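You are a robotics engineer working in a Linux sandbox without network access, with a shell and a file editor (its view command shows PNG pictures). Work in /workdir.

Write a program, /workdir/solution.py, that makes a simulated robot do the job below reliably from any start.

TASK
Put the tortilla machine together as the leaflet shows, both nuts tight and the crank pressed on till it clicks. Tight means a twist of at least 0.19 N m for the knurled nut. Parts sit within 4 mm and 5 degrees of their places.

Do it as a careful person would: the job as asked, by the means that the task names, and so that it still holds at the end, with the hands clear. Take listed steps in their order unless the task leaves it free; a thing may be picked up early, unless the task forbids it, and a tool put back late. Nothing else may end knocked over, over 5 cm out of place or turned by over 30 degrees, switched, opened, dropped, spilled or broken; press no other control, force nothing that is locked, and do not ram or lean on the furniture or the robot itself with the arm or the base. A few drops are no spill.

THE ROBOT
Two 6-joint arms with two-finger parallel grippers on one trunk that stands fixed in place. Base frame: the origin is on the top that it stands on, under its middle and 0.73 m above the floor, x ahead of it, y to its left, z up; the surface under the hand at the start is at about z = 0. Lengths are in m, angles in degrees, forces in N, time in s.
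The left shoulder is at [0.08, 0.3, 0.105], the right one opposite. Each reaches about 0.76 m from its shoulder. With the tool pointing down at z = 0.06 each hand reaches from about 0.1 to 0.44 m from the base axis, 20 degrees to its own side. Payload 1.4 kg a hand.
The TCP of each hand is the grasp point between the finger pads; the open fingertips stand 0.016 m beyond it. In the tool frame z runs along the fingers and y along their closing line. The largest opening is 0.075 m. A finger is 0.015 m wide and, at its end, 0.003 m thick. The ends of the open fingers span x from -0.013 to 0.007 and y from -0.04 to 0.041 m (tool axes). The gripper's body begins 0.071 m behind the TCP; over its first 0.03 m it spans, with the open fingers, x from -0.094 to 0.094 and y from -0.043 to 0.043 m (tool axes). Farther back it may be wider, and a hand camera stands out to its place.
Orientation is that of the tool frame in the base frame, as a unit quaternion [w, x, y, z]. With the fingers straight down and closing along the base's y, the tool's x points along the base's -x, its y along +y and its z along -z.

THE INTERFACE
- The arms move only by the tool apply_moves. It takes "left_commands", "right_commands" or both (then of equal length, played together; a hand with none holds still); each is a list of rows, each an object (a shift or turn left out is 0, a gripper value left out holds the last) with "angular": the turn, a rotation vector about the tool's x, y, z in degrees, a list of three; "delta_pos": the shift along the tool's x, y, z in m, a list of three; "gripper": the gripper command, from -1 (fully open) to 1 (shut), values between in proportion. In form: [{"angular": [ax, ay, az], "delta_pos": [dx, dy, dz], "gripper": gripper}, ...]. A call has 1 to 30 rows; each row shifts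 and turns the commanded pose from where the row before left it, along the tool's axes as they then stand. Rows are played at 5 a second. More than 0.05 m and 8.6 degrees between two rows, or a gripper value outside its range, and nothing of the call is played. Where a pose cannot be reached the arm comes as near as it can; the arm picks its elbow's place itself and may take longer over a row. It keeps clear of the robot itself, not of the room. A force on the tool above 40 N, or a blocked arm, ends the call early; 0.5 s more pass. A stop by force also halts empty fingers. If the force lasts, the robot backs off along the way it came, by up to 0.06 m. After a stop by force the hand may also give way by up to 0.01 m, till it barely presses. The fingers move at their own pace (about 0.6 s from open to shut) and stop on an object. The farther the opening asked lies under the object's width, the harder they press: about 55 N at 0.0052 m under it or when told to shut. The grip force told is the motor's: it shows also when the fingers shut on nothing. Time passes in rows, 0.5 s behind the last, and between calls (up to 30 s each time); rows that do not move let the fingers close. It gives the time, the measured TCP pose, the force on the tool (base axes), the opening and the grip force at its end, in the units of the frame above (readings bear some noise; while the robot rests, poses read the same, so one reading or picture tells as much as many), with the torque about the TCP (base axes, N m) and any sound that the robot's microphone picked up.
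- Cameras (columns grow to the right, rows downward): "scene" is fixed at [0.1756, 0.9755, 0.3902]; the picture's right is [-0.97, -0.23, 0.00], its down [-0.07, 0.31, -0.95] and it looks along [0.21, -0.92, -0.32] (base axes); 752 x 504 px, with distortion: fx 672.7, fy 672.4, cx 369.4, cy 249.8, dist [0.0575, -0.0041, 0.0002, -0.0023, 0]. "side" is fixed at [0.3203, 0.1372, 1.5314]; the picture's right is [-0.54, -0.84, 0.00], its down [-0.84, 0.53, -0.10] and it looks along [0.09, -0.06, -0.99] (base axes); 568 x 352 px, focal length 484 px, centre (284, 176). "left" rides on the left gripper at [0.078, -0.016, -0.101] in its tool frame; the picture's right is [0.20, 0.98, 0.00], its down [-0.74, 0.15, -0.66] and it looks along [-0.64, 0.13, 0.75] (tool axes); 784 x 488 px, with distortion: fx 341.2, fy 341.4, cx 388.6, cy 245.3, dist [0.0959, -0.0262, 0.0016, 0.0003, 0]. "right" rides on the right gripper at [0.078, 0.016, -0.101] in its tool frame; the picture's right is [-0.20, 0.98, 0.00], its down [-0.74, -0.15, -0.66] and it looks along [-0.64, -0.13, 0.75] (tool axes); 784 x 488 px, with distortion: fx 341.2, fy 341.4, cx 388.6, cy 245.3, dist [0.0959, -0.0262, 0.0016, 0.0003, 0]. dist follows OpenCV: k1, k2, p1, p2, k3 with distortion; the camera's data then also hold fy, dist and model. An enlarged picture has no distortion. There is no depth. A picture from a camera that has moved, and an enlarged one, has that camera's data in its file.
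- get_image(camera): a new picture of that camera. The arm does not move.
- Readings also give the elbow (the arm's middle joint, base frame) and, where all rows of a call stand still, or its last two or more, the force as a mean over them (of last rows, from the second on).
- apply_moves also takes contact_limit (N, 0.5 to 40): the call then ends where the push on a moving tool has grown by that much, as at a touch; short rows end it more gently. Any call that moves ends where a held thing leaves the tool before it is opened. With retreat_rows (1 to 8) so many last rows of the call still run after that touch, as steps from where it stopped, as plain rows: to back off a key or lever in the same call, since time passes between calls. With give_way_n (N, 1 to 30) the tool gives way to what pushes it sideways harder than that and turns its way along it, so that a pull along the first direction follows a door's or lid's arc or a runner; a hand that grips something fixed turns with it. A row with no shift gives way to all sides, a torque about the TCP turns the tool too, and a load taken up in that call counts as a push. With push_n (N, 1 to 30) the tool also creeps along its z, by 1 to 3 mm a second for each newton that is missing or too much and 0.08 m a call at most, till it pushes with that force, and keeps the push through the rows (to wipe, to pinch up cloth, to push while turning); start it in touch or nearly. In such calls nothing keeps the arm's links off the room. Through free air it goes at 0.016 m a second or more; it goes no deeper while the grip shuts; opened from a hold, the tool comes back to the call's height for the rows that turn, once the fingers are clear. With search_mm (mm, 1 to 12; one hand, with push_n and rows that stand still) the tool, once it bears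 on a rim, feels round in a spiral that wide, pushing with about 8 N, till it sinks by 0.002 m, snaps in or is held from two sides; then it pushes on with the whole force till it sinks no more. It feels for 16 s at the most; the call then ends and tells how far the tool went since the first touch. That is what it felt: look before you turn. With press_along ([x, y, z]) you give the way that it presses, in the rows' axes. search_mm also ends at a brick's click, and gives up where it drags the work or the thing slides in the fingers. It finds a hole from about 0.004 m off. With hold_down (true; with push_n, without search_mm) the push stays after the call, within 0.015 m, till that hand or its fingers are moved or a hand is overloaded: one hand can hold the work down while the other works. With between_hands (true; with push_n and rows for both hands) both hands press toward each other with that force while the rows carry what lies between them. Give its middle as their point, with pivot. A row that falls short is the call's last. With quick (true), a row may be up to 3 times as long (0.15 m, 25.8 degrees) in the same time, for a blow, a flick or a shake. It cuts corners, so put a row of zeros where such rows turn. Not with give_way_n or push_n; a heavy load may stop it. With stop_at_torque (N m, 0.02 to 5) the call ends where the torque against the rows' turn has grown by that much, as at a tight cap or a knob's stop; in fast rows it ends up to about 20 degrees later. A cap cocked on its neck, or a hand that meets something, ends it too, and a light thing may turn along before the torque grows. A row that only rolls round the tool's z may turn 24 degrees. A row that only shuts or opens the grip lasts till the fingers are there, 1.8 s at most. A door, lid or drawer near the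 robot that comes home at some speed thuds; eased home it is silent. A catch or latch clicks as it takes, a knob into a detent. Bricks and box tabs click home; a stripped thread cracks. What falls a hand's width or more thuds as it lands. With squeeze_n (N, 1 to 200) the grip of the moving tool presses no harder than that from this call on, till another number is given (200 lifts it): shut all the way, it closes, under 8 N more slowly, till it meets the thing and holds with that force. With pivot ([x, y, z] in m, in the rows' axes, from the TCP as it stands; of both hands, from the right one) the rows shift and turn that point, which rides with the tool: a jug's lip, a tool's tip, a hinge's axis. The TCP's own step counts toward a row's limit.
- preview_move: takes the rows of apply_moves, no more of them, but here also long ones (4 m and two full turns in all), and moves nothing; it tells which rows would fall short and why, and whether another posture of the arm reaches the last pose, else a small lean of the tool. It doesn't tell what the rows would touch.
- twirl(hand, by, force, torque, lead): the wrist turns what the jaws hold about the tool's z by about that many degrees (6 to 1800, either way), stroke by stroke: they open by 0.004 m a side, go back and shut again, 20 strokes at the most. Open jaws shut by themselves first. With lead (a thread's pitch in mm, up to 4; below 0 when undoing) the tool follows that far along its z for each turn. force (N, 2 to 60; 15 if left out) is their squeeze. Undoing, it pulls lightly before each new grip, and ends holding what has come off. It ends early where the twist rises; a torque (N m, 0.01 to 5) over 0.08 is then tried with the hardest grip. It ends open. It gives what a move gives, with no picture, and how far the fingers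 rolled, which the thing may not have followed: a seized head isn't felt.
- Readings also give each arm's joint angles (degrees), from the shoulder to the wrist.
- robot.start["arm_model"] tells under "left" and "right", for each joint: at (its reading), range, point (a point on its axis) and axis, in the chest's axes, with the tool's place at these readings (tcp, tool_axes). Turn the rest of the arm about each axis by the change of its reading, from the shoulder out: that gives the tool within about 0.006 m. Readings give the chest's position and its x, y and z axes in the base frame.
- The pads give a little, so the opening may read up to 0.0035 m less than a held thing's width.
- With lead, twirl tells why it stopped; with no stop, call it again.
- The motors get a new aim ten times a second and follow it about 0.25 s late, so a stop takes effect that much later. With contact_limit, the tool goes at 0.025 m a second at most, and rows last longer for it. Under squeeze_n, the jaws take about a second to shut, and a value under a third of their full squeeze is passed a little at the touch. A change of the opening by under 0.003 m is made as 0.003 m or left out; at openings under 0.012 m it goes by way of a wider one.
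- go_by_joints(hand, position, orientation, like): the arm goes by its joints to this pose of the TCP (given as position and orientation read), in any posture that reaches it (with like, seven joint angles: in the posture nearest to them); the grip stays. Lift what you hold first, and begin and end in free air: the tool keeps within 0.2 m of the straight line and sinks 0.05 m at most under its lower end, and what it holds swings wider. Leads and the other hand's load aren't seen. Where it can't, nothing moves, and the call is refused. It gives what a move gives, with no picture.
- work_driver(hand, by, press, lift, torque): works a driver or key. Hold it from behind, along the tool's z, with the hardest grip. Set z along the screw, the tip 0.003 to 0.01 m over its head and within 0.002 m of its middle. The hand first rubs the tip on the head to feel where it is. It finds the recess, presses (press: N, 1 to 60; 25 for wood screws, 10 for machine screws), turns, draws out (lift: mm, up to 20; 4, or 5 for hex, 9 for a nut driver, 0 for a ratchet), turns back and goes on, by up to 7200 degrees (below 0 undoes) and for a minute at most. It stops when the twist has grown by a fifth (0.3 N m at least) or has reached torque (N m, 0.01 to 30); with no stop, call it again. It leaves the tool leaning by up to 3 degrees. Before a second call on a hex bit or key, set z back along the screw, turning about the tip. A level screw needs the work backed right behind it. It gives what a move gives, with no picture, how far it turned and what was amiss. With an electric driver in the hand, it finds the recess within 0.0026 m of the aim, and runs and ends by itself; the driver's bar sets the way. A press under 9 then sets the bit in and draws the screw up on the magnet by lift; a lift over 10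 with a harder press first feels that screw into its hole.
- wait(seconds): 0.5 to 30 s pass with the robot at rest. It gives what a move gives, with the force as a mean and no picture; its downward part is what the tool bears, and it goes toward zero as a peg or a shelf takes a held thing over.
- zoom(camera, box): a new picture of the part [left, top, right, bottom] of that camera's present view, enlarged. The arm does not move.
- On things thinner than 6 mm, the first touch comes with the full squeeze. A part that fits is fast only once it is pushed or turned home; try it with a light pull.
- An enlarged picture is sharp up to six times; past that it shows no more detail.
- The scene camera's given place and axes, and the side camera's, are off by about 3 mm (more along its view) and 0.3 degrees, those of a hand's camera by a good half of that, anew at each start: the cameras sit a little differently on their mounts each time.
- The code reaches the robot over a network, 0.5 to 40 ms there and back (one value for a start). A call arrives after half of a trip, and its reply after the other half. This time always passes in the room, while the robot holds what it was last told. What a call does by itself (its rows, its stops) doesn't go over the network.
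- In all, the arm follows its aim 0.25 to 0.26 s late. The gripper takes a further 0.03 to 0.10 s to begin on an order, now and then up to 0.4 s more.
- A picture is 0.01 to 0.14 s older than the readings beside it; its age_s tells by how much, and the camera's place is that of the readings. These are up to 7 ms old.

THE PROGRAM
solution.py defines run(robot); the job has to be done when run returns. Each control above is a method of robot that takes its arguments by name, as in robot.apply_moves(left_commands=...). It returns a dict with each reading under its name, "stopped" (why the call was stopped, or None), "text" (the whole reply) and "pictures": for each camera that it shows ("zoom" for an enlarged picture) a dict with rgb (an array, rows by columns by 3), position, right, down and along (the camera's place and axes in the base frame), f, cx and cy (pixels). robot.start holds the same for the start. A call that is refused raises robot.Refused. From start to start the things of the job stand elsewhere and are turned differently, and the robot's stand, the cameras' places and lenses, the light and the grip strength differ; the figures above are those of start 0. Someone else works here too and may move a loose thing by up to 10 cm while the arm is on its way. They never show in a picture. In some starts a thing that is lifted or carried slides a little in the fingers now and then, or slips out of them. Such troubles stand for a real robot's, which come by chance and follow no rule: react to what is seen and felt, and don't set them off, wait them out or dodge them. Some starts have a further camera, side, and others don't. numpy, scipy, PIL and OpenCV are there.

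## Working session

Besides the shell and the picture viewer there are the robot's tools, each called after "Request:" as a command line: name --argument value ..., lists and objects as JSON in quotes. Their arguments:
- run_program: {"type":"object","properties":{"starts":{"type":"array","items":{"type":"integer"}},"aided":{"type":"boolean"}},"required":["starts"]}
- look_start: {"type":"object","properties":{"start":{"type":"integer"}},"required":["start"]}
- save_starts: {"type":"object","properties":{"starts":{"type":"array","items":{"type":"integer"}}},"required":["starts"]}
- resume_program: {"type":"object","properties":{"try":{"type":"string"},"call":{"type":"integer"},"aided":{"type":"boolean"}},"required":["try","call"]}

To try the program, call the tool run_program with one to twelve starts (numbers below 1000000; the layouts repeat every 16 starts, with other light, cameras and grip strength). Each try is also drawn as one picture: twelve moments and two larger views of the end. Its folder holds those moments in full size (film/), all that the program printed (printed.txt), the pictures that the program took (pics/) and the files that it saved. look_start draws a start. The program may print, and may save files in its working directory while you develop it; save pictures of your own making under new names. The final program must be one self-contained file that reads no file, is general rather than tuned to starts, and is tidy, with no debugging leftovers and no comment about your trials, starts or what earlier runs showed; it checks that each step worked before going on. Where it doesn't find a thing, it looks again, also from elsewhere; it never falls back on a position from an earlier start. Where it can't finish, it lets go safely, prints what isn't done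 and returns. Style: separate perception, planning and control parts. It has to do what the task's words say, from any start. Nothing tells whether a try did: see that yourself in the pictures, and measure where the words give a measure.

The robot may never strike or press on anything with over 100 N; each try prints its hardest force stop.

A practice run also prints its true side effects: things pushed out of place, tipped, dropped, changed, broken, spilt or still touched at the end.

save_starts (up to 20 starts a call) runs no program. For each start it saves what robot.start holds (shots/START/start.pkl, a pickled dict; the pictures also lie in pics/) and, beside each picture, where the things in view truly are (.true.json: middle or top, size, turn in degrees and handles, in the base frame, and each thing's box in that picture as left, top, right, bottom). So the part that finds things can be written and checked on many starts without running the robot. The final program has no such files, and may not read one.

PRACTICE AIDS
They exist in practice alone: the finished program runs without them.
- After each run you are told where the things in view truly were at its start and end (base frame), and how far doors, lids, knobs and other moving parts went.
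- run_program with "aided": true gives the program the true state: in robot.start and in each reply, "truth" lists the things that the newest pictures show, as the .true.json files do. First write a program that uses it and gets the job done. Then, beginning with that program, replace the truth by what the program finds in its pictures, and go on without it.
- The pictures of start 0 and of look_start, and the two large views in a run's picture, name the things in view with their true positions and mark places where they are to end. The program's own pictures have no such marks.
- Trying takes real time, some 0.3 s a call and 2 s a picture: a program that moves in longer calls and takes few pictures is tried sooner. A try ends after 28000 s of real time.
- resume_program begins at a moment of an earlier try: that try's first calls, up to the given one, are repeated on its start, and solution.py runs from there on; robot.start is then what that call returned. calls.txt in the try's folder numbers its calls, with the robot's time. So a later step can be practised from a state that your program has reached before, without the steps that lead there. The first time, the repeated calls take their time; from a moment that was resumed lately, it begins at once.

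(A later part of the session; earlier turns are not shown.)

```bash
cd /workdir && cat src/a_geom.py src/b_models.py
```

```text
"""Assembles the tortilla machine.

The arms' readings are some millimetres and degrees off, so every grasp and every
fit is steered by the hand cameras: solid models of the parts and of the frame are
matched to the edges in the pictures, and the hand is moved by what is left over.
"""
import functools
import itertools

import cv2
import numpy as np
from scipy.spatial import ConvexHull
from scipy.spatial.transform import Rotation

cv2.setNumThreads(1)

MM = 0.001
HANDS = ("left", "right")
EX, EY, EZ = np.eye(3)


# =============================================================================
# Geometry: poses and solids
# =============================================================================

def unit(v):
    v = np.asarray(v, float)
    return v / (np.linalg.norm(v, axis=-1, keepdims=True) + 1e-12)


def pose(position=(0, 0, 0), rotation=None):
    out = np.eye(4)
    out[:3, 3] = position
    if rotation is not None:
        out[:3, :3] = rotation
    return out


def shift(x=0.0, y=0.0, z=0.0):
    return pose((x, y, z))


def turn(x=0.0, y=0.0, z=0.0):
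    """The pose that turns by a rotation vector given in degrees."""
    return pose(rotation=cv2.Rodrigues(np.radians([x, y, z]))[0])


def inverse(t):
    return pose(-t[:3, :3].T @ t[:3, 3], t[:3, :3].T)


def carry(t, points):
    return np.asarray(points) @ t[:3, :3].T + t[:3, 3]


def from_twist(twist):
    """Pose from three shifts (m) and a rotation vector (rad)."""
    return pose(twist[:3], cv2.Rodrigues(np.array(twist[3:], float))[0])


def to_twist(t):
    return np.r_[t[:3, 3], Rotation.from_matrix(t[:3, :3]).as_rotvec()]


def gap(a, b):
    """Distance (m) and angle (degrees) between two poses."""
    twist = to_twist(inverse(a) @ b)
    return np.linalg.norm(twist[:3]), np.degrees(np.linalg.norm(twist[3:]))


def blend(a, b, share):
    out = a @ from_twist(np.r_[0, 0, 0, to_twist(inverse(a) @ b)[3:] * share])
    out[:3, 3] = a[:3, 3] + share * (b[:3, 3] - a[:3, 3])
    return out


def heading(t):
    return np.degrees(np.arctan2(t[1, 0], t[0, 0]))


def spread(*sigmas):
    """Covariance of a twist from three lengths (mm) and three angles (degrees)."""
    return np.diag(np.r_[np.array(sigmas[:3]) * MM, np.radians(sigmas[3:])] ** 2)


def adjoint(t):
    """Maps a twist in the axes of t to the same motion in the outer axes."""
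    rot, (x, y, z) = t[:3, :3], t[:3, 3]
    out = np.zeros((6, 6))
    out[:3, :3] = out[3:, 3:] = rot
    out[:3, 3:] = np.array([[0, -z, y], [z, 0, -x], [-y, x, 0]]) @ rot
    return out


class Solid:
    """A convex solid, given by its corners in millimetres."""

    def __init__(self, corners, tone=None, outline=True):
        self.corners = np.asarray(corners, float) * MM
        self.tone = tone
        self.outline = outline
        hull = ConvexHull(self.corners)
        _, first, face = np.unique(np.round(hull.equations * [1, 1, 1, 10], 4) + 0.0, axis=0,
                                   return_index=True, return_inverse=True)
        self.planes = hull.equations[first]
        self.triangles, self.normals = self.corners[hull.simplices], hull.equations[:, :3]
        self.volume = hull.volume
        self.edges = [(*np.delete(hull.simplices[i], k), face[i], face[j])
                      for i, near in enumerate(hull.neighbors) for k, j in enumerate(near)
                      if i < j and hull.equations[i, :3] @ hull.equations[j, :3] < 0.9999]


def box(xs, ys, zs, *tone, **options):
    return Solid(list(itertools.product(xs, ys, zs)), *tone, **options)


def tapered(layers, *tone, **options):
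    """The hull of level rectangles, each given as (xs, ys, z)."""
    return Solid([(x, y, z) for xs, ys, z in layers for x in xs for y in ys], *tone, **options)


def circle(axis, centre, radius, level, sides):
    angles = np.arange(sides) * 2 * np.pi / sides
    flat = np.c_[np.cos(angles), np.sin(angles)] * radius + centre
    return np.insert(flat, axis, level, axis=1)


def turned(axis, profile, *tone, centre=(0, 0), sides=24, **options):
    """A solid of revolution; its profile lists (level along the axis, radius)."""
    return Solid(np.vstack([circle(axis, centre, r, level, sides) for level, r in profile]), *tone, **options)


class Shape:
    """Solids and the rims of their holes, with points sampled on edges and faces."""

    CREASE = np.cos(np.radians(28))

    def __init__(self, solids, holes=(), spacing=2.5 * MM):
        self.solids = solids
        self.planes = np.vstack([s.planes for s in solids])
        self.starts = np.cumsum([0] + [len(s.planes) for s in solids[:-1]])
        self.corners = np.vstack([s.corners for s in solids])
        self.centre = (self.corners.min(0) + self.corners.max(0)) / 2
        self.half_size = np.ptp(self.corners, axis=0) / 2
        self.radius = np.linalg.norm(self.corners - self.centre, axis=1).max()
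        ends, normals, owner, nodes = [], [], [], []
        for k, solid in enumerate(solids):
            base = sum(map(len, nodes))
            nodes.append(solid.corners)
            for i, j, f, g in solid.edges if solid.outline else ():
                ends.append((base + i, base + j))
                normals.append(solid.planes[[f, g], :3])
                owner.append(k)
        for axis, centre, radius, level, facing in holes:
            base = sum(map(len, nodes))
            nodes.append(circle(axis, centre, radius, level, 24) * MM)
            for i in range(24):
                ends.append((base + i, base + (i + 1) % 24))
                normals.append(np.eye(3)[[axis, axis]] * facing)
                owner.append(-1)
        self.nodes = np.vstack(nodes)
        self._sample(np.array(ends, int).reshape(-1, 2), np.array(normals).reshape(-1, 2, 3),
                     np.array(owner, int), spacing)
        self._sprinkle()

    def _sprinkle(self, count=500):
        triangles = np.vstack([s.triangles for s in self.solids])
        normals = np.vstack([s.normals for s in self.solids])
        tones = np.concatenate([[s.tone or ""] * len(s.triangles) for s in self.solids])
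        areas = np.linalg.norm(np.cross(*(triangles[:, 1:] - triangles[:, :1]).swapaxes(0, 1)), axis=1)
        chance = np.random.default_rng(0)
        picks = chance.choice(len(areas), count, p=areas / areas.sum())
        spots = np.einsum("ij,ijk->ik", chance.dirichlet((1, 1, 1), count), triangles[picks])
        keep = self.depth(spots + 0.3 * MM * normals[picks]) < 0
        self.spots, self.spot_normals, self.spot_tones = spots[keep], normals[picks][keep], tones[picks][keep]

    def _sample(self, ends, normals, owner, spacing):
        length = np.linalg.norm(self.nodes[ends[:, 1]] - self.nodes[ends[:, 0]], axis=1)
        count = np.maximum(np.round(length / spacing), 1).astype(int)
        edge = np.repeat(np.arange(len(ends)), count)
        share = (np.arange(len(edge)) - np.repeat(np.cumsum(count) - count, count) + 0.5) / count[edge]
        a, b = self.nodes[ends[edge, 0]], self.nodes[ends[edge, 1]]
        points = a + share[:, None] * (b - a)
        n1, n2 = normals[edge, 0], normals[edge, 1]
        cosine = np.sum(n1 * n2, axis=1, keepdims=True)
        past1, past2 = unit(n2 - cosine * n1), unit(n1 - cosine * n2)
        probe = 0.15 * MM
        beside1 = self.depth(points + probe * (past1 - 0.3 * n1)) > 0
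        beside2 = self.depth(points + probe * (past2 - 0.3 * n2)) > 0
        outside = self.depth(points + probe * unit(n1 + n2)) > 0
        hole = owner[edge] < 0
        crease = cosine[:, 0] < self.CREASE
        free = ~outside & ~(crease & (beside1 | beside2))
        nook = crease & outside & (beside1 ^ beside2)
        keep = hole | free | nook
        self.points, self.along = points[keep], unit(b - a)[keep]
        self.normal1, self.normal2 = n1[keep], n2[keep]
        self.sharp, self.nook = (crease | hole)[keep], (nook & ~hole)[keep]
        self.owner, self.edge = owner[edge][keep], edge[keep]
        self.ends, self.share = ends[edge][keep], share[keep]
        self.length = (length / count)[edge][keep]

    def depth(self, points):
        """How deep points lie inside the shape; outside, about minus their distance."""
        heights = points @ self.planes[:, :3].T + self.planes[:, 3]
        return -np.maximum.reduceat(heights, self.starts, axis=1).min(axis=1)

    def hides(self, eye, points, grow=-0.12 * MM):
        """Which points the shape hides from the eye, all in its own axes."""
        rays = points - eye
        reach = np.clip(rays @ (self.centre - eye) / np.sum(rays * rays, axis=1), 0, 1)
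        near = np.linalg.norm(eye + reach[:, None] * rays - self.centre, axis=1) < self.radius + abs(grow)
        hidden = np.zeros(len(points), bool)
        if near.any():
            rate = rays[near] @ self.planes[:, :3].T
            rate[np.abs(rate) < 1e-12] = 1e-12
            meet = (grow - self.planes[:, 3] - self.planes[:, :3] @ eye) / rate
            enter = np.maximum.reduceat(np.where(rate < 0, meet, 0.0), self.starts, axis=1)
            leave = np.minimum.reduceat(np.where(rate > 0, meet, 1.0), self.starts, axis=1)
            hidden[near] = (np.maximum(enter, 0.0) < np.minimum(leave, 1.0)).any(axis=1)
        return hidden


# =============================================================================
# Models: the parts (in millimetres) and how the leaflet puts them together
# =============================================================================
# The machine's axes: origin on the table midway between the side walls, x from the
# open front to the back stop, y along the rollers toward the gears, z up.

SIDES = (-1, 1)
WALL_Y, WALL_TOP, SLOT_X, AXLE_Z = 68.4, 105.0, 23.55, 79.8
BAR_TOP, STUD_TOP = 112.8, 123.0


def span(side, a, b):
    return sorted((side * a, side * b))


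def chamfered(xs, ys, z0, z1, cut, length, *tone):
    """A block whose end at z1 is cut back by cut over the given length."""
    inner = [(low + cut, high - cut) for low, high in (xs, ys)]
    return tapered([(xs, ys, z0), (xs, ys, z1 - np.sign(z1 - z0) * length), (*inner, z1)], *tone)


def frame_shape():
    solids = [box((-74.8, 74.8), (-79.2, 104.4), (0, 11.8), "red"), box((58.7, 66.5), (-62.1, 62.1), (11.8, 25.2), "red")]
    for side in SIDES:
        wall = span(side, 62.4, 74.4)
        solids.append(box((-50, 50), wall, (11.8, 74.8), "red"))
        solids += [chamfered(xs, wall, 74.8, WALL_TOP, 0.85, 3.2, "red")
                   for xs in ((-50, -29.35), (-17.8, 17.8), (29.35, 50))]
        solids.append(turned(2, [(WALL_TOP, 2.9), (STUD_TOP - 1, 2.9), (STUD_TOP, 2.1)],
                             centre=(0, side * WALL_Y), sides=16))
        solids.append(box(span(side, 53.9, 60.1), (86.6, 103.5), (11.8, 49.7), "red"))
        solids += [box(span(side, 46.1, 53.9), ys, (11.8, 49.7), "red") for ys in ((86.6, 92.5), (97.7, 103.5))]
    return Shape(solids)


def roller_shape(tone, shaft_end):
    return Shape([turned(1, [(-60, 21.5), (-58.5, 23), (58.5, 23), (60, 21.5)], tone, sides=32),
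                  turned(1, [(shaft_end, 4.2), (shaft_end + 1, 4.95), (78, 4.95)], sides=16),
                  turned(1, [(78, 23.2), (85.5, 23.2)], "brass", sides=20)], spacing=2 * MM)


def cradle_shape():
    ends = [span(side, 63, 72.8) for side in SIDES]
    return Shape([box((-11.9, 11.9), ys, (-27, -5), "wood") for ys in ends]
                 + [box(span(side, 5.7, 11.9), ys, (-5, 3.6), "wood") for ys in ends for side in SIDES])


def bar_shape():
    feet = [chamfered(span(side, 18.55, 28.45), (-5.65, 5.65), 18.9, 0, 0.7, 1.7, "brass") for side in SIDES]
    return Shape([box((-50, 50), (-9, 9), (18.9, 26.7), "steel")] + feet,
                 [(2, (x, 0), 4.0, z, facing) for x in (-40, 0, 40) for z, facing in ((26.7, 1), (18.9, -1))],
                 spacing=1.5 * MM)


def nut_shape():
    return Shape([turned(2, [(4.9, 12.4), (15, 12.4)], "brass", sides=32), turned(2, [(0, 7.05), (4.9, 7.05)], "brass")],
                 [(2, (0, 0), 3.3, 15, 1), (2, (0, 0), 3.3, 0, -1)], spacing=1.2 * MM)


def guard_shape():
    return Shape([box((-53, 53), (-2, 2), (0, 98.6), "yellow"), box((-44.1, 44.1), (-10, -2), (95.1, 98.6), "yellow")],
                 spacing=2 * MM)


def holder_shape():
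    return Shape([box((-34.8, 34.8), span(side, 2.5, 10.6), (0, 24), "wood") for side in SIDES])


def hopper_shape():
    solids = []
    for side in SIDES:
        end, length = span(side, 48.05, 51.05), (-48.05, 48.05)
        solids += [box(span(side, 33.9, 36.9), length, (28, 52), "steel"), box((-36.9, 36.9), end, (28, 52), "steel"),
                   box((-39.8, 39.8), end, (11.1, 28), "steel"),
                   tapered([((-26, 26), end, 11.1), ((-20, 20), end, 2.1)], "steel"),
                   tapered([(span(side, 33.9, 36.9), length, 28), (span(side, 17, 20), length, 2.1)], "steel"),
                   box(span(side, 35, 45), (-74, 74), (8, 11.1), "steel")]
        solids += [turned(2, [(0, 1.8), (1.5, 3), (8, 3)], centre=(side * 40, y), sides=16) for y in (-68.2, 68.2)]
    return Shape(solids, spacing=2 * MM)


def lid_shape():
    return Shape([box((-38, 38), (-52, 52), (7.8, 12), "brown"),
                  chamfered((-33, 33), (-47.3, 47.3), 7.8, 0, 1.5, 1.5, "brown"),
                  turned(2, [(12, 9.85), (24, 9.85)], "brown"),
                  turned(2, [(24, 9.85), (28.3, 12.7), (33.2, 12.3), (34, 11)], "brown")], spacing=2 * MM)


def slide_shape():
    return Shape([box((-62, 62), (-60.5, 60.5), (0, 4), "white"), box((59, 62), (-57.5, 57.5), (4, 10.4), "white"),
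                  chamfered((-61.8, -56), (-19.2, 19.2), 4, 29.5, 1, 1, "black")]
                 + [box((-62, 62), span(side, 57.5, 60.5), (4, 10.4), "white") for side in SIDES], spacing=2 * MM)


def crank_shape():
    """Origin in the mouth of the bore, the arm along x."""
    return Shape([turned(1, [(-26, 10.05), (0, 10.05)], "steel"), box((0, 54), (-25.2, -20.4), (-5.7, 5.7), "steel"),
                  turned(1, [(-26.4, 7), (-20.4, 7)], "brown", centre=(52.2, 0)),
                  turned(1, [(-66, 9), (-65, 10), (-29.4, 10), (-26.4, 7)], "brown", centre=(52.2, 0))],
                 [(1, (0, 0), 5.45, 0, 1)], spacing=1.5 * MM)


def rack_shape():
    """The towel rack on the wall behind the table: four arms, two with cloths; origin under its hinge."""
    solids = []
    for z, bearing, cloth in ((250, 143.2, 55), (280, 175, None), (310, 211.5, 105), (340, 111, None)):
        arm = [turned(0, [(15, 5.5), (392, 5.5)], "steel", centre=(0, z), sides=12),
               turned(0, [(391, 5), (397, 9), (403, 9), (409, 4)], "black", centre=(0, z), sides=12)]
        if cloth:
            arm.append(tapered([((110, 350), (-9, 9), z + 9), ((100, 360), (-28, 28), cloth)], outline=False))
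        solids += [Solid(carry(turn(z=bearing), part.corners / MM), part.tone, part.outline) for part in arm]
    return Shape(solids, spacing=4 * MM)


def gripper_shape(opening):
    """The fingers and the slide behind them, in the tool's axes."""
    layers = (((-6, 5.8), (0, 2.95), 15.5), ((-27, 7.3), (0, 6.55), -12.1),
              ((-44.3, 7.2), (1.6, 14.6), -31.6), ((-62, 7.5), (2.3, 21.4), -48.5))
    solids = [box((-90, 10), (-60, 60), (-78, -52), outline=False)]
    for side in SIDES:
        half = opening / MM / 2
        placed = [(xs, span(side, half + a, half + b), z) for xs, (a, b), z in layers]
        solids += [tapered(placed[k:k + 2], "black") for k in range(3)]
        solids.append(box((-90, 9.5), span(side, half + 1.3, half + 22.4), (-60, -48.5), outline=False))
    return Shape(solids, spacing=1.5 * MM)


def at(x=0.0, y=0.0, z=0.0):
    return shift(x * MM, y * MM, z * MM)


class Kind:
    """A kind of part: its shape, the turns that leave it the same, the ways it can lie, and its weight (N)."""

    def __init__(self, name, shape, same=(), lies=(), axis=None, weight=0.0):
        self.name, self.shape, self.axis, self.weight = name, shape, axis, weight
        self.same = [np.eye(4), *same]
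        self.rests = [self.resting(way) for way in (np.eye(4), *lies)]
        levers = np.sqrt(np.sum(shape.half_size ** 2) - shape.half_size ** 2)
        about = adjoint(pose(shape.centre))
        self.floor = about @ spread(0.15, 0.15, 0.15, *np.degrees(0.3 * MM / levers)) @ about.T

    def resting(self, way):
        """The pose of the part turned that way, its middle over the origin, on the plane z = 0."""
        middle = carry(way, self.shape.centre)
        return shift(-middle[0], -middle[1], -carry(way, self.shape.corners)[:, 2].min()) @ way


HALF_TURN = [turn(z=180)]
FRAME = Kind("frame", frame_shape())
BOARD = Kind("board", Shape([box((-125, 125), (-150, 150), (0, 8), "wood")], spacing=5 * MM), HALF_TURN)
RACK = Kind("towel rack", rack_shape())
CRADLE = Kind("cradle", cradle_shape())
HOLDER = Kind("holder", holder_shape())
WHITE = Kind("white roller", roller_shape("white", -99.5), axis=1, weight=3.0)
BLUE = Kind("blue roller", roller_shape("blue", -77.5), axis=1, weight=3.0)
BAR = Kind("bearing bar", bar_shape(), HALF_TURN, [turn(x=80), turn(x=180)], weight=0.6)
NUT = Kind("nut", nut_shape(), lies=[turn(x=25), turn(x=50), turn(x=85), turn(x=180)], axis=2, weight=0.4)
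GUARD = Kind("gear guard", guard_shape(), lies=[turn(x=-90), turn(x=85)], weight=0.6)
HOPPER = Kind("hopper", hopper_shape(), HALF_TURN, [turn(y=79), turn(x=180)], weight=1.8)
LID = Kind("lid", lid_shape(), HALF_TURN, [turn(y=139)], weight=0.4)
SLIDE = Kind("slide", slide_shape(), lies=[turn(y=171)], weight=0.9)
CRANK = Kind("crank", crank_shape(), lies=[turn(x=180)], weight=0.6)

STANDS = {WHITE: CRADLE, BLUE: CRADLE, GUARD: HOLDER}
STORED = {kind: Kind(kind.name, Shape(kind.shape.solids + stand.shape.solids)) for kind, stand in STANDS.items()}
```

```bash
cd /workdir && cat src/c_kin.py src/e_world.py src/f_sight.py
```

```text
# =============================================================================
# Models: the arms
# =============================================================================

LIMITS = np.array([[-148, 148], [-88, 118], [2, 175], [-88, 88], [2, 178], [-118, 118]], float)
COMPLIANCE = np.array([0.72, 0.72, 0.72, 5.7, 5.7, 5.7])  # degrees per N m
UPPER_ARM, FOREARM, WRIST, TOOL = 0.264, (0.245, 0.06), 0.074, (0.044, 0.0, 0.1663)


def side_of(hand):
    return 1 if hand == "left" else -1


def other_hand(hand):
    return HANDS[hand == HANDS[0]]


def arm_base(hand):
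    return np.array([0.06, 0.3 * side_of(hand), 0.105])


def arm_frames(hand, q):
    """Poses of shoulder, elbow, the two wrist joints and the tool at joint angles q (degrees)."""
    side = side_of(hand)
    shoulder = pose(arm_base(hand)) @ turn(z=-side * q[0]) @ shift(0.02) @ turn(y=q[1])
    elbow = shoulder @ shift(z=UPPER_ARM) @ turn(y=q[2] - 90)
    bend = elbow @ shift(FOREARM[0], 0, FOREARM[1]) @ turn(y=q[3])
    swivel = bend @ shift(WRIST) @ turn(z=side * (q[4] - 90)) @ turn(y=90)
    return shoulder, elbow, bend, swivel, swivel @ turn(z=-side * q[5]) @ shift(*TOOL)


def forward(hand, q):
    return arm_frames(hand, q)[-1]


def joints_for(hand, tools):
    """Joint angles (degrees) for one tool pose or a stack of them; NaN where out of reach."""
    side, axes = side_of(hand), tools[..., :3, :3]
    wrist = tools[..., :3, 3] - axes @ TOOL - arm_base(hand)
    yaw = np.arctan2(wrist[..., 1], wrist[..., 0])
    cos, sin = np.cos(yaw)[..., None], np.sin(yaw)[..., None]
    ahead = cos * axes[..., 0, :] + sin * axes[..., 1, :]
    across, up = cos * axes[..., 1, :] - sin * axes[..., 0, :], axes[..., 2, :]
    dip = np.arctan2(-up[..., 2], ahead[..., 2])
    reach = np.hypot(wrist[..., 0], wrist[..., 1]) - 0.02 - WRIST * np.cos(dip)
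    height = wrist[..., 2] + WRIST * np.sin(dip)
    far = np.hypot(reach, height)
    corner = (UPPER_ARM ** 2 + far ** 2 - np.hypot(*FOREARM) ** 2) / (2 * UPPER_ARM * far)
    lean = np.arctan2(reach, height) - np.arccos(np.where(np.abs(corner) < 0.995, corner, np.nan))
    slope = (np.arctan2(UPPER_ARM * np.cos(lean) - height, reach - UPPER_ARM * np.sin(lean))
             + np.arctan2(FOREARM[1], FOREARM[0]))
    normal = np.sin(dip)[..., None] * ahead + np.cos(dip)[..., None] * up
    roll = np.arctan2(normal[..., 1], -normal[..., 0])
    swing = np.arcsin(np.clip(across[..., 2], -1, 1))
    return np.degrees(np.stack([-side * yaw, lean, slope - lean + np.pi / 2, dip - slope,
                                np.pi / 2 + side * swing, -side * roll], axis=-1))


def slack(q):
    """Degrees left to the nearest joint limit."""
    return np.nan_to_num(np.minimum(q - LIMITS[:, 0], LIMITS[:, 1] - q).min(axis=-1), nan=-99.0)


def joint_twists(hand, q):
    """The tool's twist, in its own axes, for one degree of each joint."""
    back = inverse(forward(hand, q))
    return np.array([to_twist(back @ forward(hand, q + 0.01 * step)) * 100 for step in np.eye(6)]).T


def yielding(hand, q, point, force):
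    """How far (degrees) the joints give way to a force, in the base's axes, on a point in the tool's axes."""
    local = forward(hand, q)[:3, :3].T @ force
    return COMPLIANCE * np.degrees(np.r_[local, np.cross(point, local)] @ joint_twists(hand, q))


def bending(q):
    """How the joints' offsets and their sag under the links' weight add to the angles read."""
    lean, slope, dip = np.moveaxis(np.radians(np.cumsum(q[..., 1:4], axis=-1) - [0, 104, 90]), -1, 0)
    out = np.zeros(q.shape + (11,))
    out[..., :6] = np.eye(6)
    out[..., 1, 6] = np.sin(lean)
    out[..., 1, 7] = out[..., 2, 8] = np.cos(slope)
    out[..., 2, 9] = out[..., 3, 10] = np.cos(dip)
    return out


def read_pose(reading, hand):
    w, x, y, z = reading[hand + "_orientation"]
    return pose(reading[hand + "_position"], Rotation.from_quat([x, y, z, w]).as_matrix())


def camera_pose(picture):
    left, _, right = np.linalg.svd(np.c_[picture["right"], picture["down"], picture["along"]])
    return pose(picture["position"], left @ right)


# =============================================================================
# Perception: where arms, cameras and things are believed to be
# =============================================================================

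class Body:
    """Something with an uncertain place in its parent's axes (no parent: the base frame)."""

    def __init__(self, cells, place, parent=None, kind=None):
        self.cells, self.place, self.parent, self.kind = cells, place, parent, kind

    @property
    def pose(self):
        return self.place if self.parent is None else self.parent.pose @ self.place

    def rates(self, size):
        """The body's twist for a change of each of the filter's values."""
        out = np.zeros((6, size)) if self.parent is None else adjoint(inverse(self.place)) @ self.parent.rates(size)
        out[:, self.cells] += np.eye(6)
        return out

    def correct(self, change):
        self.place = self.place @ from_twist(change[self.cells])


class Tool(Body):
    """A hand: its reading, bent by the joints' offsets and sag, shifted, and a small rest that drifts."""

    REST, PLAY = spread(1.2, 1.2, 1.2, 0.3, 0.3, 0.3), spread(0.3, 0.3, 0.3, 0.08, 0.08, 0.08)
    BEND, OFFSET = np.diag([1.0, 1.0, 1.0, 9.0, 9.0, 9.0] + [0.5] * 5), np.eye(3) * (15 * MM) ** 2

    def __init__(self, hand, extend, reading):
        super().__init__(extend(self.REST), np.eye(4))
        self.hand, self.opening = hand, reading[hand + "_opening"]
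        self.bend, self.bend_cells = np.zeros(11), extend(self.BEND)
        self.offset, self.offset_cells = np.zeros(3), extend(self.OFFSET)
        self.q = joints_for(hand, read_pose(reading, hand))

    @property
    def pose(self):
        return self.pose_at(self.q)

    def true_joints(self, q):
        return q + bending(q) @ self.bend

    def pose_at(self, q):
        return pose(self.offset) @ forward(self.hand, self.true_joints(q)) @ self.place

    def joints_at(self, tools):
        """The joint readings at which the tool truly has that pose, or those poses."""
        true = joints_for(self.hand, pose(-self.offset) @ tools @ inverse(self.place))
        return true - bending(true - bending(true) @ self.bend) @ self.bend

    def rates(self, size):
        out = super().rates(size)
        out[:, self.bend_cells] = joint_twists(self.hand, self.true_joints(self.q)) @ bending(self.q)
        out[:3, self.offset_cells] = self.pose[:3, :3].T
        return out

    def correct(self, change):
        super().correct(change)
        self.bend, self.offset = self.bend + change[self.bend_cells], self.offset + change[self.offset_cells]


class World:
    """A Kalman filter over both arms, their cameras and all things found."""

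    FLOOR = spread(0.15, 0.15, 0.15, 0.12, 0.12, 0.12)

    def __init__(self, start):
        self.cov, self.bodies, self.things, self.rack = np.zeros((0, 0)), [], [], None
        self.tools, self.cameras, self.told_mounts = {}, {}, {}
        for hand in HANDS:
            tool = Tool(hand, self.extend, start)
            mount = inverse(read_pose(start, hand)) @ camera_pose(start["pictures"][hand])
            self.tools[hand], self.told_mounts[hand] = tool, mount
            self.cameras[hand] = Body(self.extend(spread(1.5, 1.5, 2, 0.2, 0.2, 0.2)), mount, tool)
            self.bodies += [tool, self.cameras[hand]]
            self.learn(None, tool, Match(tool.pose, np.linalg.inv(spread(4, 4, 4, 30, 30, 30))))

    def extend(self, cov):
        old = len(self.cov)
        self.cov = np.pad(self.cov, (0, len(cov)))
        self.cov[old:, old:] = cov
        return slice(old, len(self.cov))

    def add(self, kind, place, cov, parent=None):
        thing = Body(self.extend(cov), place, parent, kind)
        self.bodies.append(thing)
        self.things.append(thing)
        return thing

    def forget(self, thing):
        self.things = [other for other in self.things if thing not in (other, other.parent)]

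    def all(self, kind):
        return [thing for thing in self.things if thing.kind is kind]

    def load(self, hand):
        return next((thing for thing in self.things if thing.parent is self.tools[hand]), None)

    def follow(self, hand, read):
        """Takes over a tool's pose as read; what was learnt of the hand's rest fades as it moves."""
        tool, q = self.tools[hand], joints_for(hand, read)
        if np.isnan(q).any():
            return
        travel = np.linalg.norm(q - tool.q)
        kept = np.exp(-(travel / 45) ** 1.5)
        tool.q, tool.place = q, from_twist(to_twist(tool.place) * kept)
        self.cov[tool.cells] *= kept
        self.cov[:, tool.cells] *= kept
        self.loosen(tool, (1 - kept ** 2) * Tool.REST + min(travel / 0.5, 1) ** 2 * Tool.PLAY)

    def follow_reply(self, reply):
        for hand, tool in self.tools.items():
            self.follow(hand, read_pose(reply, hand))
            tool.opening = reply[hand + "_opening"]

    def follow_picture(self, hand, picture):
        self.follow(hand, camera_pose(picture) @ inverse(self.told_mounts[hand]))

    def loosen(self, body, cov):
        self.cov[body.cells, body.cells] += cov

    def reset(self, thing, place, cov, parent=None):
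        thing.place, thing.parent = place, parent
        self.cov[thing.cells] = 0
        self.cov[:, thing.cells] = 0
        self.loosen(thing, cov)

    def attach(self, thing, parent):
        """Lets the thing go with another parent from where it is now."""
        place, rates = self.between(parent, thing)
        change = np.eye(len(self.cov))
        change[thing.cells] = rates
        thing.place, thing.parent, self.cov = place, parent, change @ self.cov @ change.T

    def between(self, outer, inner):
        """The pose of one body in the axes of another, and its rates."""
        if outer is None:
            return inner.pose, inner.rates(len(self.cov))
        place = inverse(outer.pose) @ inner.pose
        return place, inner.rates(len(self.cov)) - adjoint(inverse(place)) @ outer.rates(len(self.cov))

    def doubt(self, outer, inner):
        rates = self.between(outer, inner)[1]
        return rates @ self.cov @ rates.T

    def surprise(self, outer, inner, found):
        """How many standard deviations a match lies from what was expected."""
        off = to_twist(inverse(self.between(outer, inner)[0]) @ found.place)
        weight = self._terms(outer, inner, found)[1]
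        return np.sqrt(abs(off @ np.linalg.solve(np.eye(6) + weight @ self.doubt(outer, inner), weight @ off)))

    def learn(self, outer, inner, found):
        """Takes in a measured pose of one body in the axes of another."""
        total = np.zeros(len(self.cov))
        for _ in range(3):
            rates, weight, pull = self._terms(outer, inner, found)
            gain = self.cov @ rates.T @ np.linalg.inv(np.eye(6) + weight @ rates @ self.cov @ rates.T)
            change = gain @ (pull + weight @ rates @ total) - total
            total += change
            for body in self.bodies:
                body.correct(change)
        self.cov = self.cov - gain @ weight @ rates @ self.cov
        self.cov = (self.cov + self.cov.T) / 2

    def _terms(self, outer, inner, found):
        place, rates = self.between(outer, inner)
        soften = np.linalg.inv(np.eye(6) + found.knowledge @ (self.FLOOR if inner.kind is None else inner.kind.floor))
        off = to_twist(inverse(place) @ found.place)
        return rates, soften @ found.knowledge, soften @ (found.knowledge @ off + found.pull)


# =============================================================================
# Perception: finding things and keeping track of them
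# =============================================================================

TABLE = ((0.08, 0.66), (-0.72, 0.72))
WALL = ((0.75, 0.95), (-0.7, 0.1), (-0.01, 0.015))
WANTED = {FRAME: 1, SLIDE: 1, BLUE: 1, HOPPER: 1, GUARD: 1, WHITE: 1, LID: 1, BAR: 2, NUT: 2, CRANK: 1}
FIXED = (FRAME, BOARD, CRADLE, HOLDER)


@functools.lru_cache(maxsize=None)
def gripper_at(millimetres):
    return gripper_shape(millimetres * MM)


def in_level_axes(place, cov):
    """A covariance given in the base's axes, about the pose's origin, in the pose's own axes."""
    back = adjoint(pose(rotation=place[:3, :3].T))
    return back @ cov @ back.T


def first(entry):
    return entry[0]


def upright(place, height):
    return shift(*place[:2, 3], height) @ turn(z=heading(place))


def nearest_twin(kind, place, like):
    """Of the poses that look the same, the one nearest to another."""
    if kind.axis is not None:
        swing = np.cross(like[:3, kind.axis], place[:3, kind.axis])
        angle = np.arctan2(np.linalg.norm(swing), like[:3, kind.axis] @ place[:3, kind.axis])
        return pose(place[:3, 3], turn(*np.degrees(angle) * unit(swing))[:3, :3] @ like[:3, :3])
    return min((place @ same for same in kind.same), key=lambda twin: gap(twin, like)[1])


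class Sight:
    """Reads pictures into the world."""

    SURE, PROOF = 0.5, 0.12
    WINDOW = spread(8, 8, 8, 4, 4, 4)

    def __init__(self, world, start):
        self.world, self.casts, self.hints, self.stands = world, {hand: [] for hand in HANDS}, [], {}
        for hand in HANDS:
            self.calibrate(hand, start["pictures"][hand])

    def view(self, hand, picture):
        return View(picture, np.median(self.casts[hand], axis=0) if self.casts[hand] else (1, 1, 1))

    def calibrate(self, hand, picture):
        """The empty fingers show how the camera sits on the hand, and its colour cast."""
        world, view = self.world, View(picture)
        tool, camera = world.tools[hand], world.cameras[hand]
        fingers = gripper_shape(tool.opening)
        found = match(view, fingers, world.between(camera, tool)[0], world.doubt(camera, tool) + World.FLOOR)
        if found.merit > self.SURE and world.surprise(camera, tool, found) < 5:
            world.learn(camera, tool, found)
        place = world.between(camera, tool)[0]
        spots = fingers.spots[facing_spots(fingers, inverse(place)[:3, 3])]
        colours = view.rgb[view.cells(carry(place, spots[in_sight(view, fingers, place, spots, ())]))] + 1.0
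        self.casts[hand].append(np.median(colours / colours.mean(axis=1, keepdims=True), axis=0))

    def hands_before(self, hand):
        back = inverse(self.world.cameras[hand].pose)
        return [(gripper_at(round(tool.opening / MM)), back @ tool.pose, (0.7 if name == hand else 8) * MM)
                for name, tool in self.world.tools.items()]

    def things_before(self, camera, but=None):
        return [(thing.kind.shape, inverse(camera) @ thing.pose, 0.3 * MM) for thing in self.world.things
                if thing is not but and thing.kind is not BOARD]

    def track(self, hand, view, thing, slack=None, loose=None):
        """Matches a thing where it is expected; with slack, the thing or the loose body may have shifted that much."""
        world, camera = self.world, self.world.cameras[hand]
        shape, guess = thing.kind.shape, world.between(camera, thing)[0]
        covers = self.hands_before(hand) + self.things_before(camera.pose, thing)
        cov = np.linalg.inv(np.linalg.inv(world.doubt(camera, thing) + 4 * thing.kind.floor) + np.linalg.inv(self.WINDOW))
        found = match(view, shape, guess, cov, covers)
        if slack is not None and found.length:
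            lever = adjoint(inverse(world.between(loose or thing, thing)[0]))
            wide = max((match(view, shape, guess, cov + share * lever @ slack @ lever.T, covers) for share in (0.15, 1)),
                       key=lambda other: other.merit)
            if wide.merit > self.SURE and (wide.merit > found.merit + 0.05 or world.surprise(camera, thing, found) > 5):
                world.loosen(loose or thing, slack)
                found = wide
        if found.merit > 0.8 * self.SURE and world.surprise(camera, thing, found) < 6:
            world.learn(camera, thing, found)
            found.taken = True
        return found

    def track_all(self, hand, view, sought=None, slack=None):
        """Tracks the things in view, the frame first; returns the match of the one sought."""
        world, matches = self.world, {}
        camera = inverse(world.cameras[hand].pose)
        for thing in sorted(world.things, key=lambda thing: (thing.kind is not FRAME, thing is not sought,
                                                             -thing.kind.shape.radius)):
            middle = carry(camera @ thing.pose, thing.kind.shape.centre)
            if thing is sought:
                matches[thing] = self.track(hand, view, thing, slack)
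            elif thing.kind is FRAME and sought is not None:
                self.track(hand, view, thing, 4 * Tool.REST, world.tools[hand])
            elif np.linalg.norm(middle) < (0.5 if sought is None else 0.3) and middle[2] > 0:
                self.track(hand, view, thing)
        return matches.get(sought)

    def register(self, shots):
        """Places the cameras of earlier pictures by the things known so far."""
        world = self.world
        now = {hand: forward(hand, tool.q) for hand, tool in world.tools.items()}
        for shot in shots:
            world.follow(shot.hand, shot.read)
            self.track_all(shot.hand, shot.view)
            shot.camera, shot.doubt = world.cameras[shot.hand].pose, world.doubt(None, world.cameras[shot.hand])
        for hand, read in now.items():
            world.follow(hand, read)

    def discover(self, shots, kind, rests, area=TABLE):
        """Searches pictures for one more thing of a kind, and believes it if they agree on it."""
        guesses = []
        for shot in shots:
            shot.covers = shot.hands + self.things_before(shot.camera)
            free = shot.view.free_of([cover[:2] for cover in shot.covers])
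            guesses += [guess for rest in rests for guess in scan(shot.view, shot.camera, kind, rest, area, free)]
        guesses = [(score, place) for score, place in guesses if not self.taken(kind, place)]
        votes = [score + sum(s ** 3 for s, other in guesses if alike(kind, place, other, 1.6)) for score, place in guesses]
        chosen = []
        for k in np.argsort(votes)[::-1]:
            if len(chosen) < 3 + len(rests) and not any(alike(kind, guesses[k][1], other) for other in chosen):
                chosen.append(guesses[k][1])
        if not chosen:
            return None
        tilt = 0.3 if kind is FRAME or kind in STORED.values() else max(5, np.degrees(3.5 * MM / kind.shape.radius))
        best = max((verify(shots, kind, place, tilt) for place in chosen), key=first)
        if len(kind.same) == 1 and kind is not NUT:
            reverse = pose(best[1][:3, 3], turn(z=180)[:3, :3] @ best[1][:3, :3])
            best = max(best, verify(shots, kind, reverse, tilt), key=first)
        if tilt > 1 and best[1][2, 2] > 0.9:
            middle = carry(best[1], kind.shape.centre)
            flat = shift(*middle[:2], 6 * MM) @ turn(z=heading(best[1])) @ kind.rests[0]
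            evidence, *found = verify(shots, kind, flat, 0.7)
            best = max(best, (1.1 * evidence, *found), key=first)
        evidence, place, cov = best
        if evidence < self.PROOF or self.taken(kind, place):
            if evidence > 0:
                self.hints.append((evidence, kind, place))
            return None
        if kind is FRAME:
            return self.world.add(kind, upright(place, 0), spread(30, 30, 0.1, 0.05, 0.05, 10))
        return self.add(kind, place, 2 * cov + in_level_axes(place, spread(4, 4, 2, 0.2, 0.2, 1)))

    def add(self, kind, place, cov):
        """A new thing, as uncertain as the frame and by that much more."""
        frame = self.world.all(FRAME)[0]
        thing = self.world.add(kind, inverse(frame.pose) @ place, cov, frame)
        self.world.attach(thing, None)
        return thing

    def discover_boards(self, shots):
        """Finds the boards in a plan of the table that shows where the pictures saw wood."""
        step, (xs, ys) = 2.5 * MM, TABLE
        grid = np.stack(np.meshgrid(np.arange(*xs, step), np.arange(*ys, step), [8 * MM]), axis=-1)[:, :, 0]
        votes = []
        for shot in shots:
            shot.covers = shot.hands + self.things_before(shot.camera)
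            seen = carry(inverse(shot.camera), grid)
            cells = shot.view.cells(seen)
            shown = shot.view.free_of([cover[:2] for cover in shot.covers])[cells] & (seen[..., 2] > 0.05)
            votes.append(shown * (2 * shot.view.tone("wood")[cells].astype(float) - 1) / np.sum(seen ** 2, axis=-1))
        plan = np.tanh(np.sum(votes, axis=0) / 10).astype(np.float32)
        half = int(BOARD.shape.radius / step) + 1
        outline = BOARD.shape.corners[[0, 2, 6, 4]]
        masks = [cv2.fillConvexPoly(np.zeros((2 * half + 1,) * 2, np.float32),
                                    np.round(carry(turn(z=yaw), outline)[:, :2] / step + half).astype(np.int32), 1)
                 for yaw in range(0, 180, 3)]
        scores = np.array([cv2.filter2D(plan, -1, mask / mask.sum(), borderType=cv2.BORDER_CONSTANT) for mask in masks])
        for _ in range(2):
            k, row, column = np.unravel_index(scores.argmax(), scores.shape)
            evidence, place, _ = verify(shots, BOARD, shift(*grid[row, column, :2]) @ turn(z=3 * k), 0.3)
            if evidence > self.PROOF:
                self.add(BOARD, upright(place, 0), spread(4, 4, 0.1, 0.05, 0.05, 1))
            scores[:, np.linalg.norm(grid - grid[row, column], axis=-1) < 0.25] = -1

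    def discover_rack(self, shots):
        """Finds the towel rack on the wall behind the table, in pictures that look level."""
        self.register(shots)
        grid = np.stack(np.meshgrid(*(np.arange(*ends, 0.01) for ends in WALL)), axis=-1).reshape(-1, 3)
        samples, scores = np.tile(sketch(RACK.shape, 160, 15, 90)[0], (len(grid), 1)), 0.0
        for shot in shots:
            back, free = inverse(shot.camera), shot.view.free_of([cover[:2] for cover in shot.hands])
            scores += edge_fit(shot.view, np.where(free, shot.view.edge_map(9), np.nan), RACK.shape, back, samples,
                               grid @ back[:3, :3].T) / len(shots)
        evidence, place, _ = max((verify(shots, RACK, pose(grid[k]), 0.3) for k in np.argsort(-scores)[:4]), key=first)
        self.last = evidence, place, np.sort(scores)[::-1][[0, 5, 50]]
        if scores.max() > 0.3 and evidence > 0:
            self.world.rack = upright(place, 0)

    def discover_stored(self, shots, kind):
        """Finds a part that stands in its holder, and notes the holder too."""
        thing = self.discover(shots, STORED[kind], STORED[kind].rests)
        if thing is not None:
            thing.kind = kind
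            thing.place = upright(thing.place, thing.place[2, 3])
            self.stands[kind] = self.world.add(STANDS[kind], np.eye(4), World.FLOOR, thing)
        return thing

    def missing(self):
        return [kind for kind, count in WANTED.items() for _ in range(count - len(self.world.all(kind)))]

    def discover_missing(self, shots, area=TABLE):
        """Searches the pictures for all that is not yet known, the plainest things first."""
        for kind in self.missing():
            if kind is not FRAME and not self.world.all(FRAME):
                return
            thing = self.discover_stored(shots, kind) if kind in STANDS and kind not in self.stands else None
            for rests in (kind.rests[:1], kind.rests[1:]):
                if thing is None and rests:
                    thing = self.discover(shots, kind, rests, area)
            if thing is not None and kind in (FRAME, HOPPER) and area is TABLE:
                self.register(shots)
        if not self.world.all(BOARD):
            self.discover_boards(shots)
        self.register(shots)

    def taken(self, kind, place):
        """Whether a known thing already fills that place."""
        middle = carry(place, kind.shape.centre)
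        return any(np.linalg.norm(carry(thing.pose, thing.kind.shape.centre) - middle)
                   < 0.35 * min(kind.shape.radius, thing.kind.shape.radius) + 4 * MM
                   for thing in self.world.things if thing.kind is not BOARD)


class Shot:
    """A picture kept for searching, with the camera's place and the hands that block it."""

    def __init__(self, sight, hand, view):
        world = sight.world
        self.hand, self.view, self.read = hand, view, forward(hand, world.tools[hand].q)
        self.camera, self.doubt = world.cameras[hand].pose, world.doubt(None, world.cameras[hand])
        self.hands = self.covers = sight.hands_before(hand)


def verify(shots, kind, place, tilt):
    """Refines a guess picture by picture; returns the evidence for it, its pose and covariance."""
    cov, evidence = in_level_axes(place, spread(7, 7, 1 if kind in FIXED else 5, tilt, tilt, max(tilt, 7))), 0.0
    middle = carry(place, kind.shape.centre)
    offsets = [carry(inverse(shot.camera), middle) for shot in shots]
    ranks = [np.linalg.norm(offset) + np.hypot(*offset[:2]) for offset in offsets]
    for k in np.argsort(ranks)[:7]:
        shot, back = shots[k], inverse(shots[k].camera)
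        lever = adjoint(inverse(place) @ shot.camera)
        blur = lever @ shot.doubt @ lever.T + World.FLOOR
        found = match(shot.view, kind.shape, back @ place, cov + blur, shot.covers)
        whole = 7 * kind.shape.radius * shot.view.focus[0] / 0.3
        evidence += (found.merit - 0.45) * ramp(found.length, 0.1 * whole, 0.7 * whole)
        if found.merit > 0.4:
            soften = np.linalg.inv(np.eye(6) + found.knowledge @ blur)
            pull = soften @ (found.knowledge @ to_twist(inverse(back @ place) @ found.place) + found.pull)
            cov = np.linalg.inv(np.linalg.inv(cov) + soften @ found.knowledge)
            place = place @ from_twist(cov @ pull)
    return evidence, place, (cov + cov.T) / 2
```

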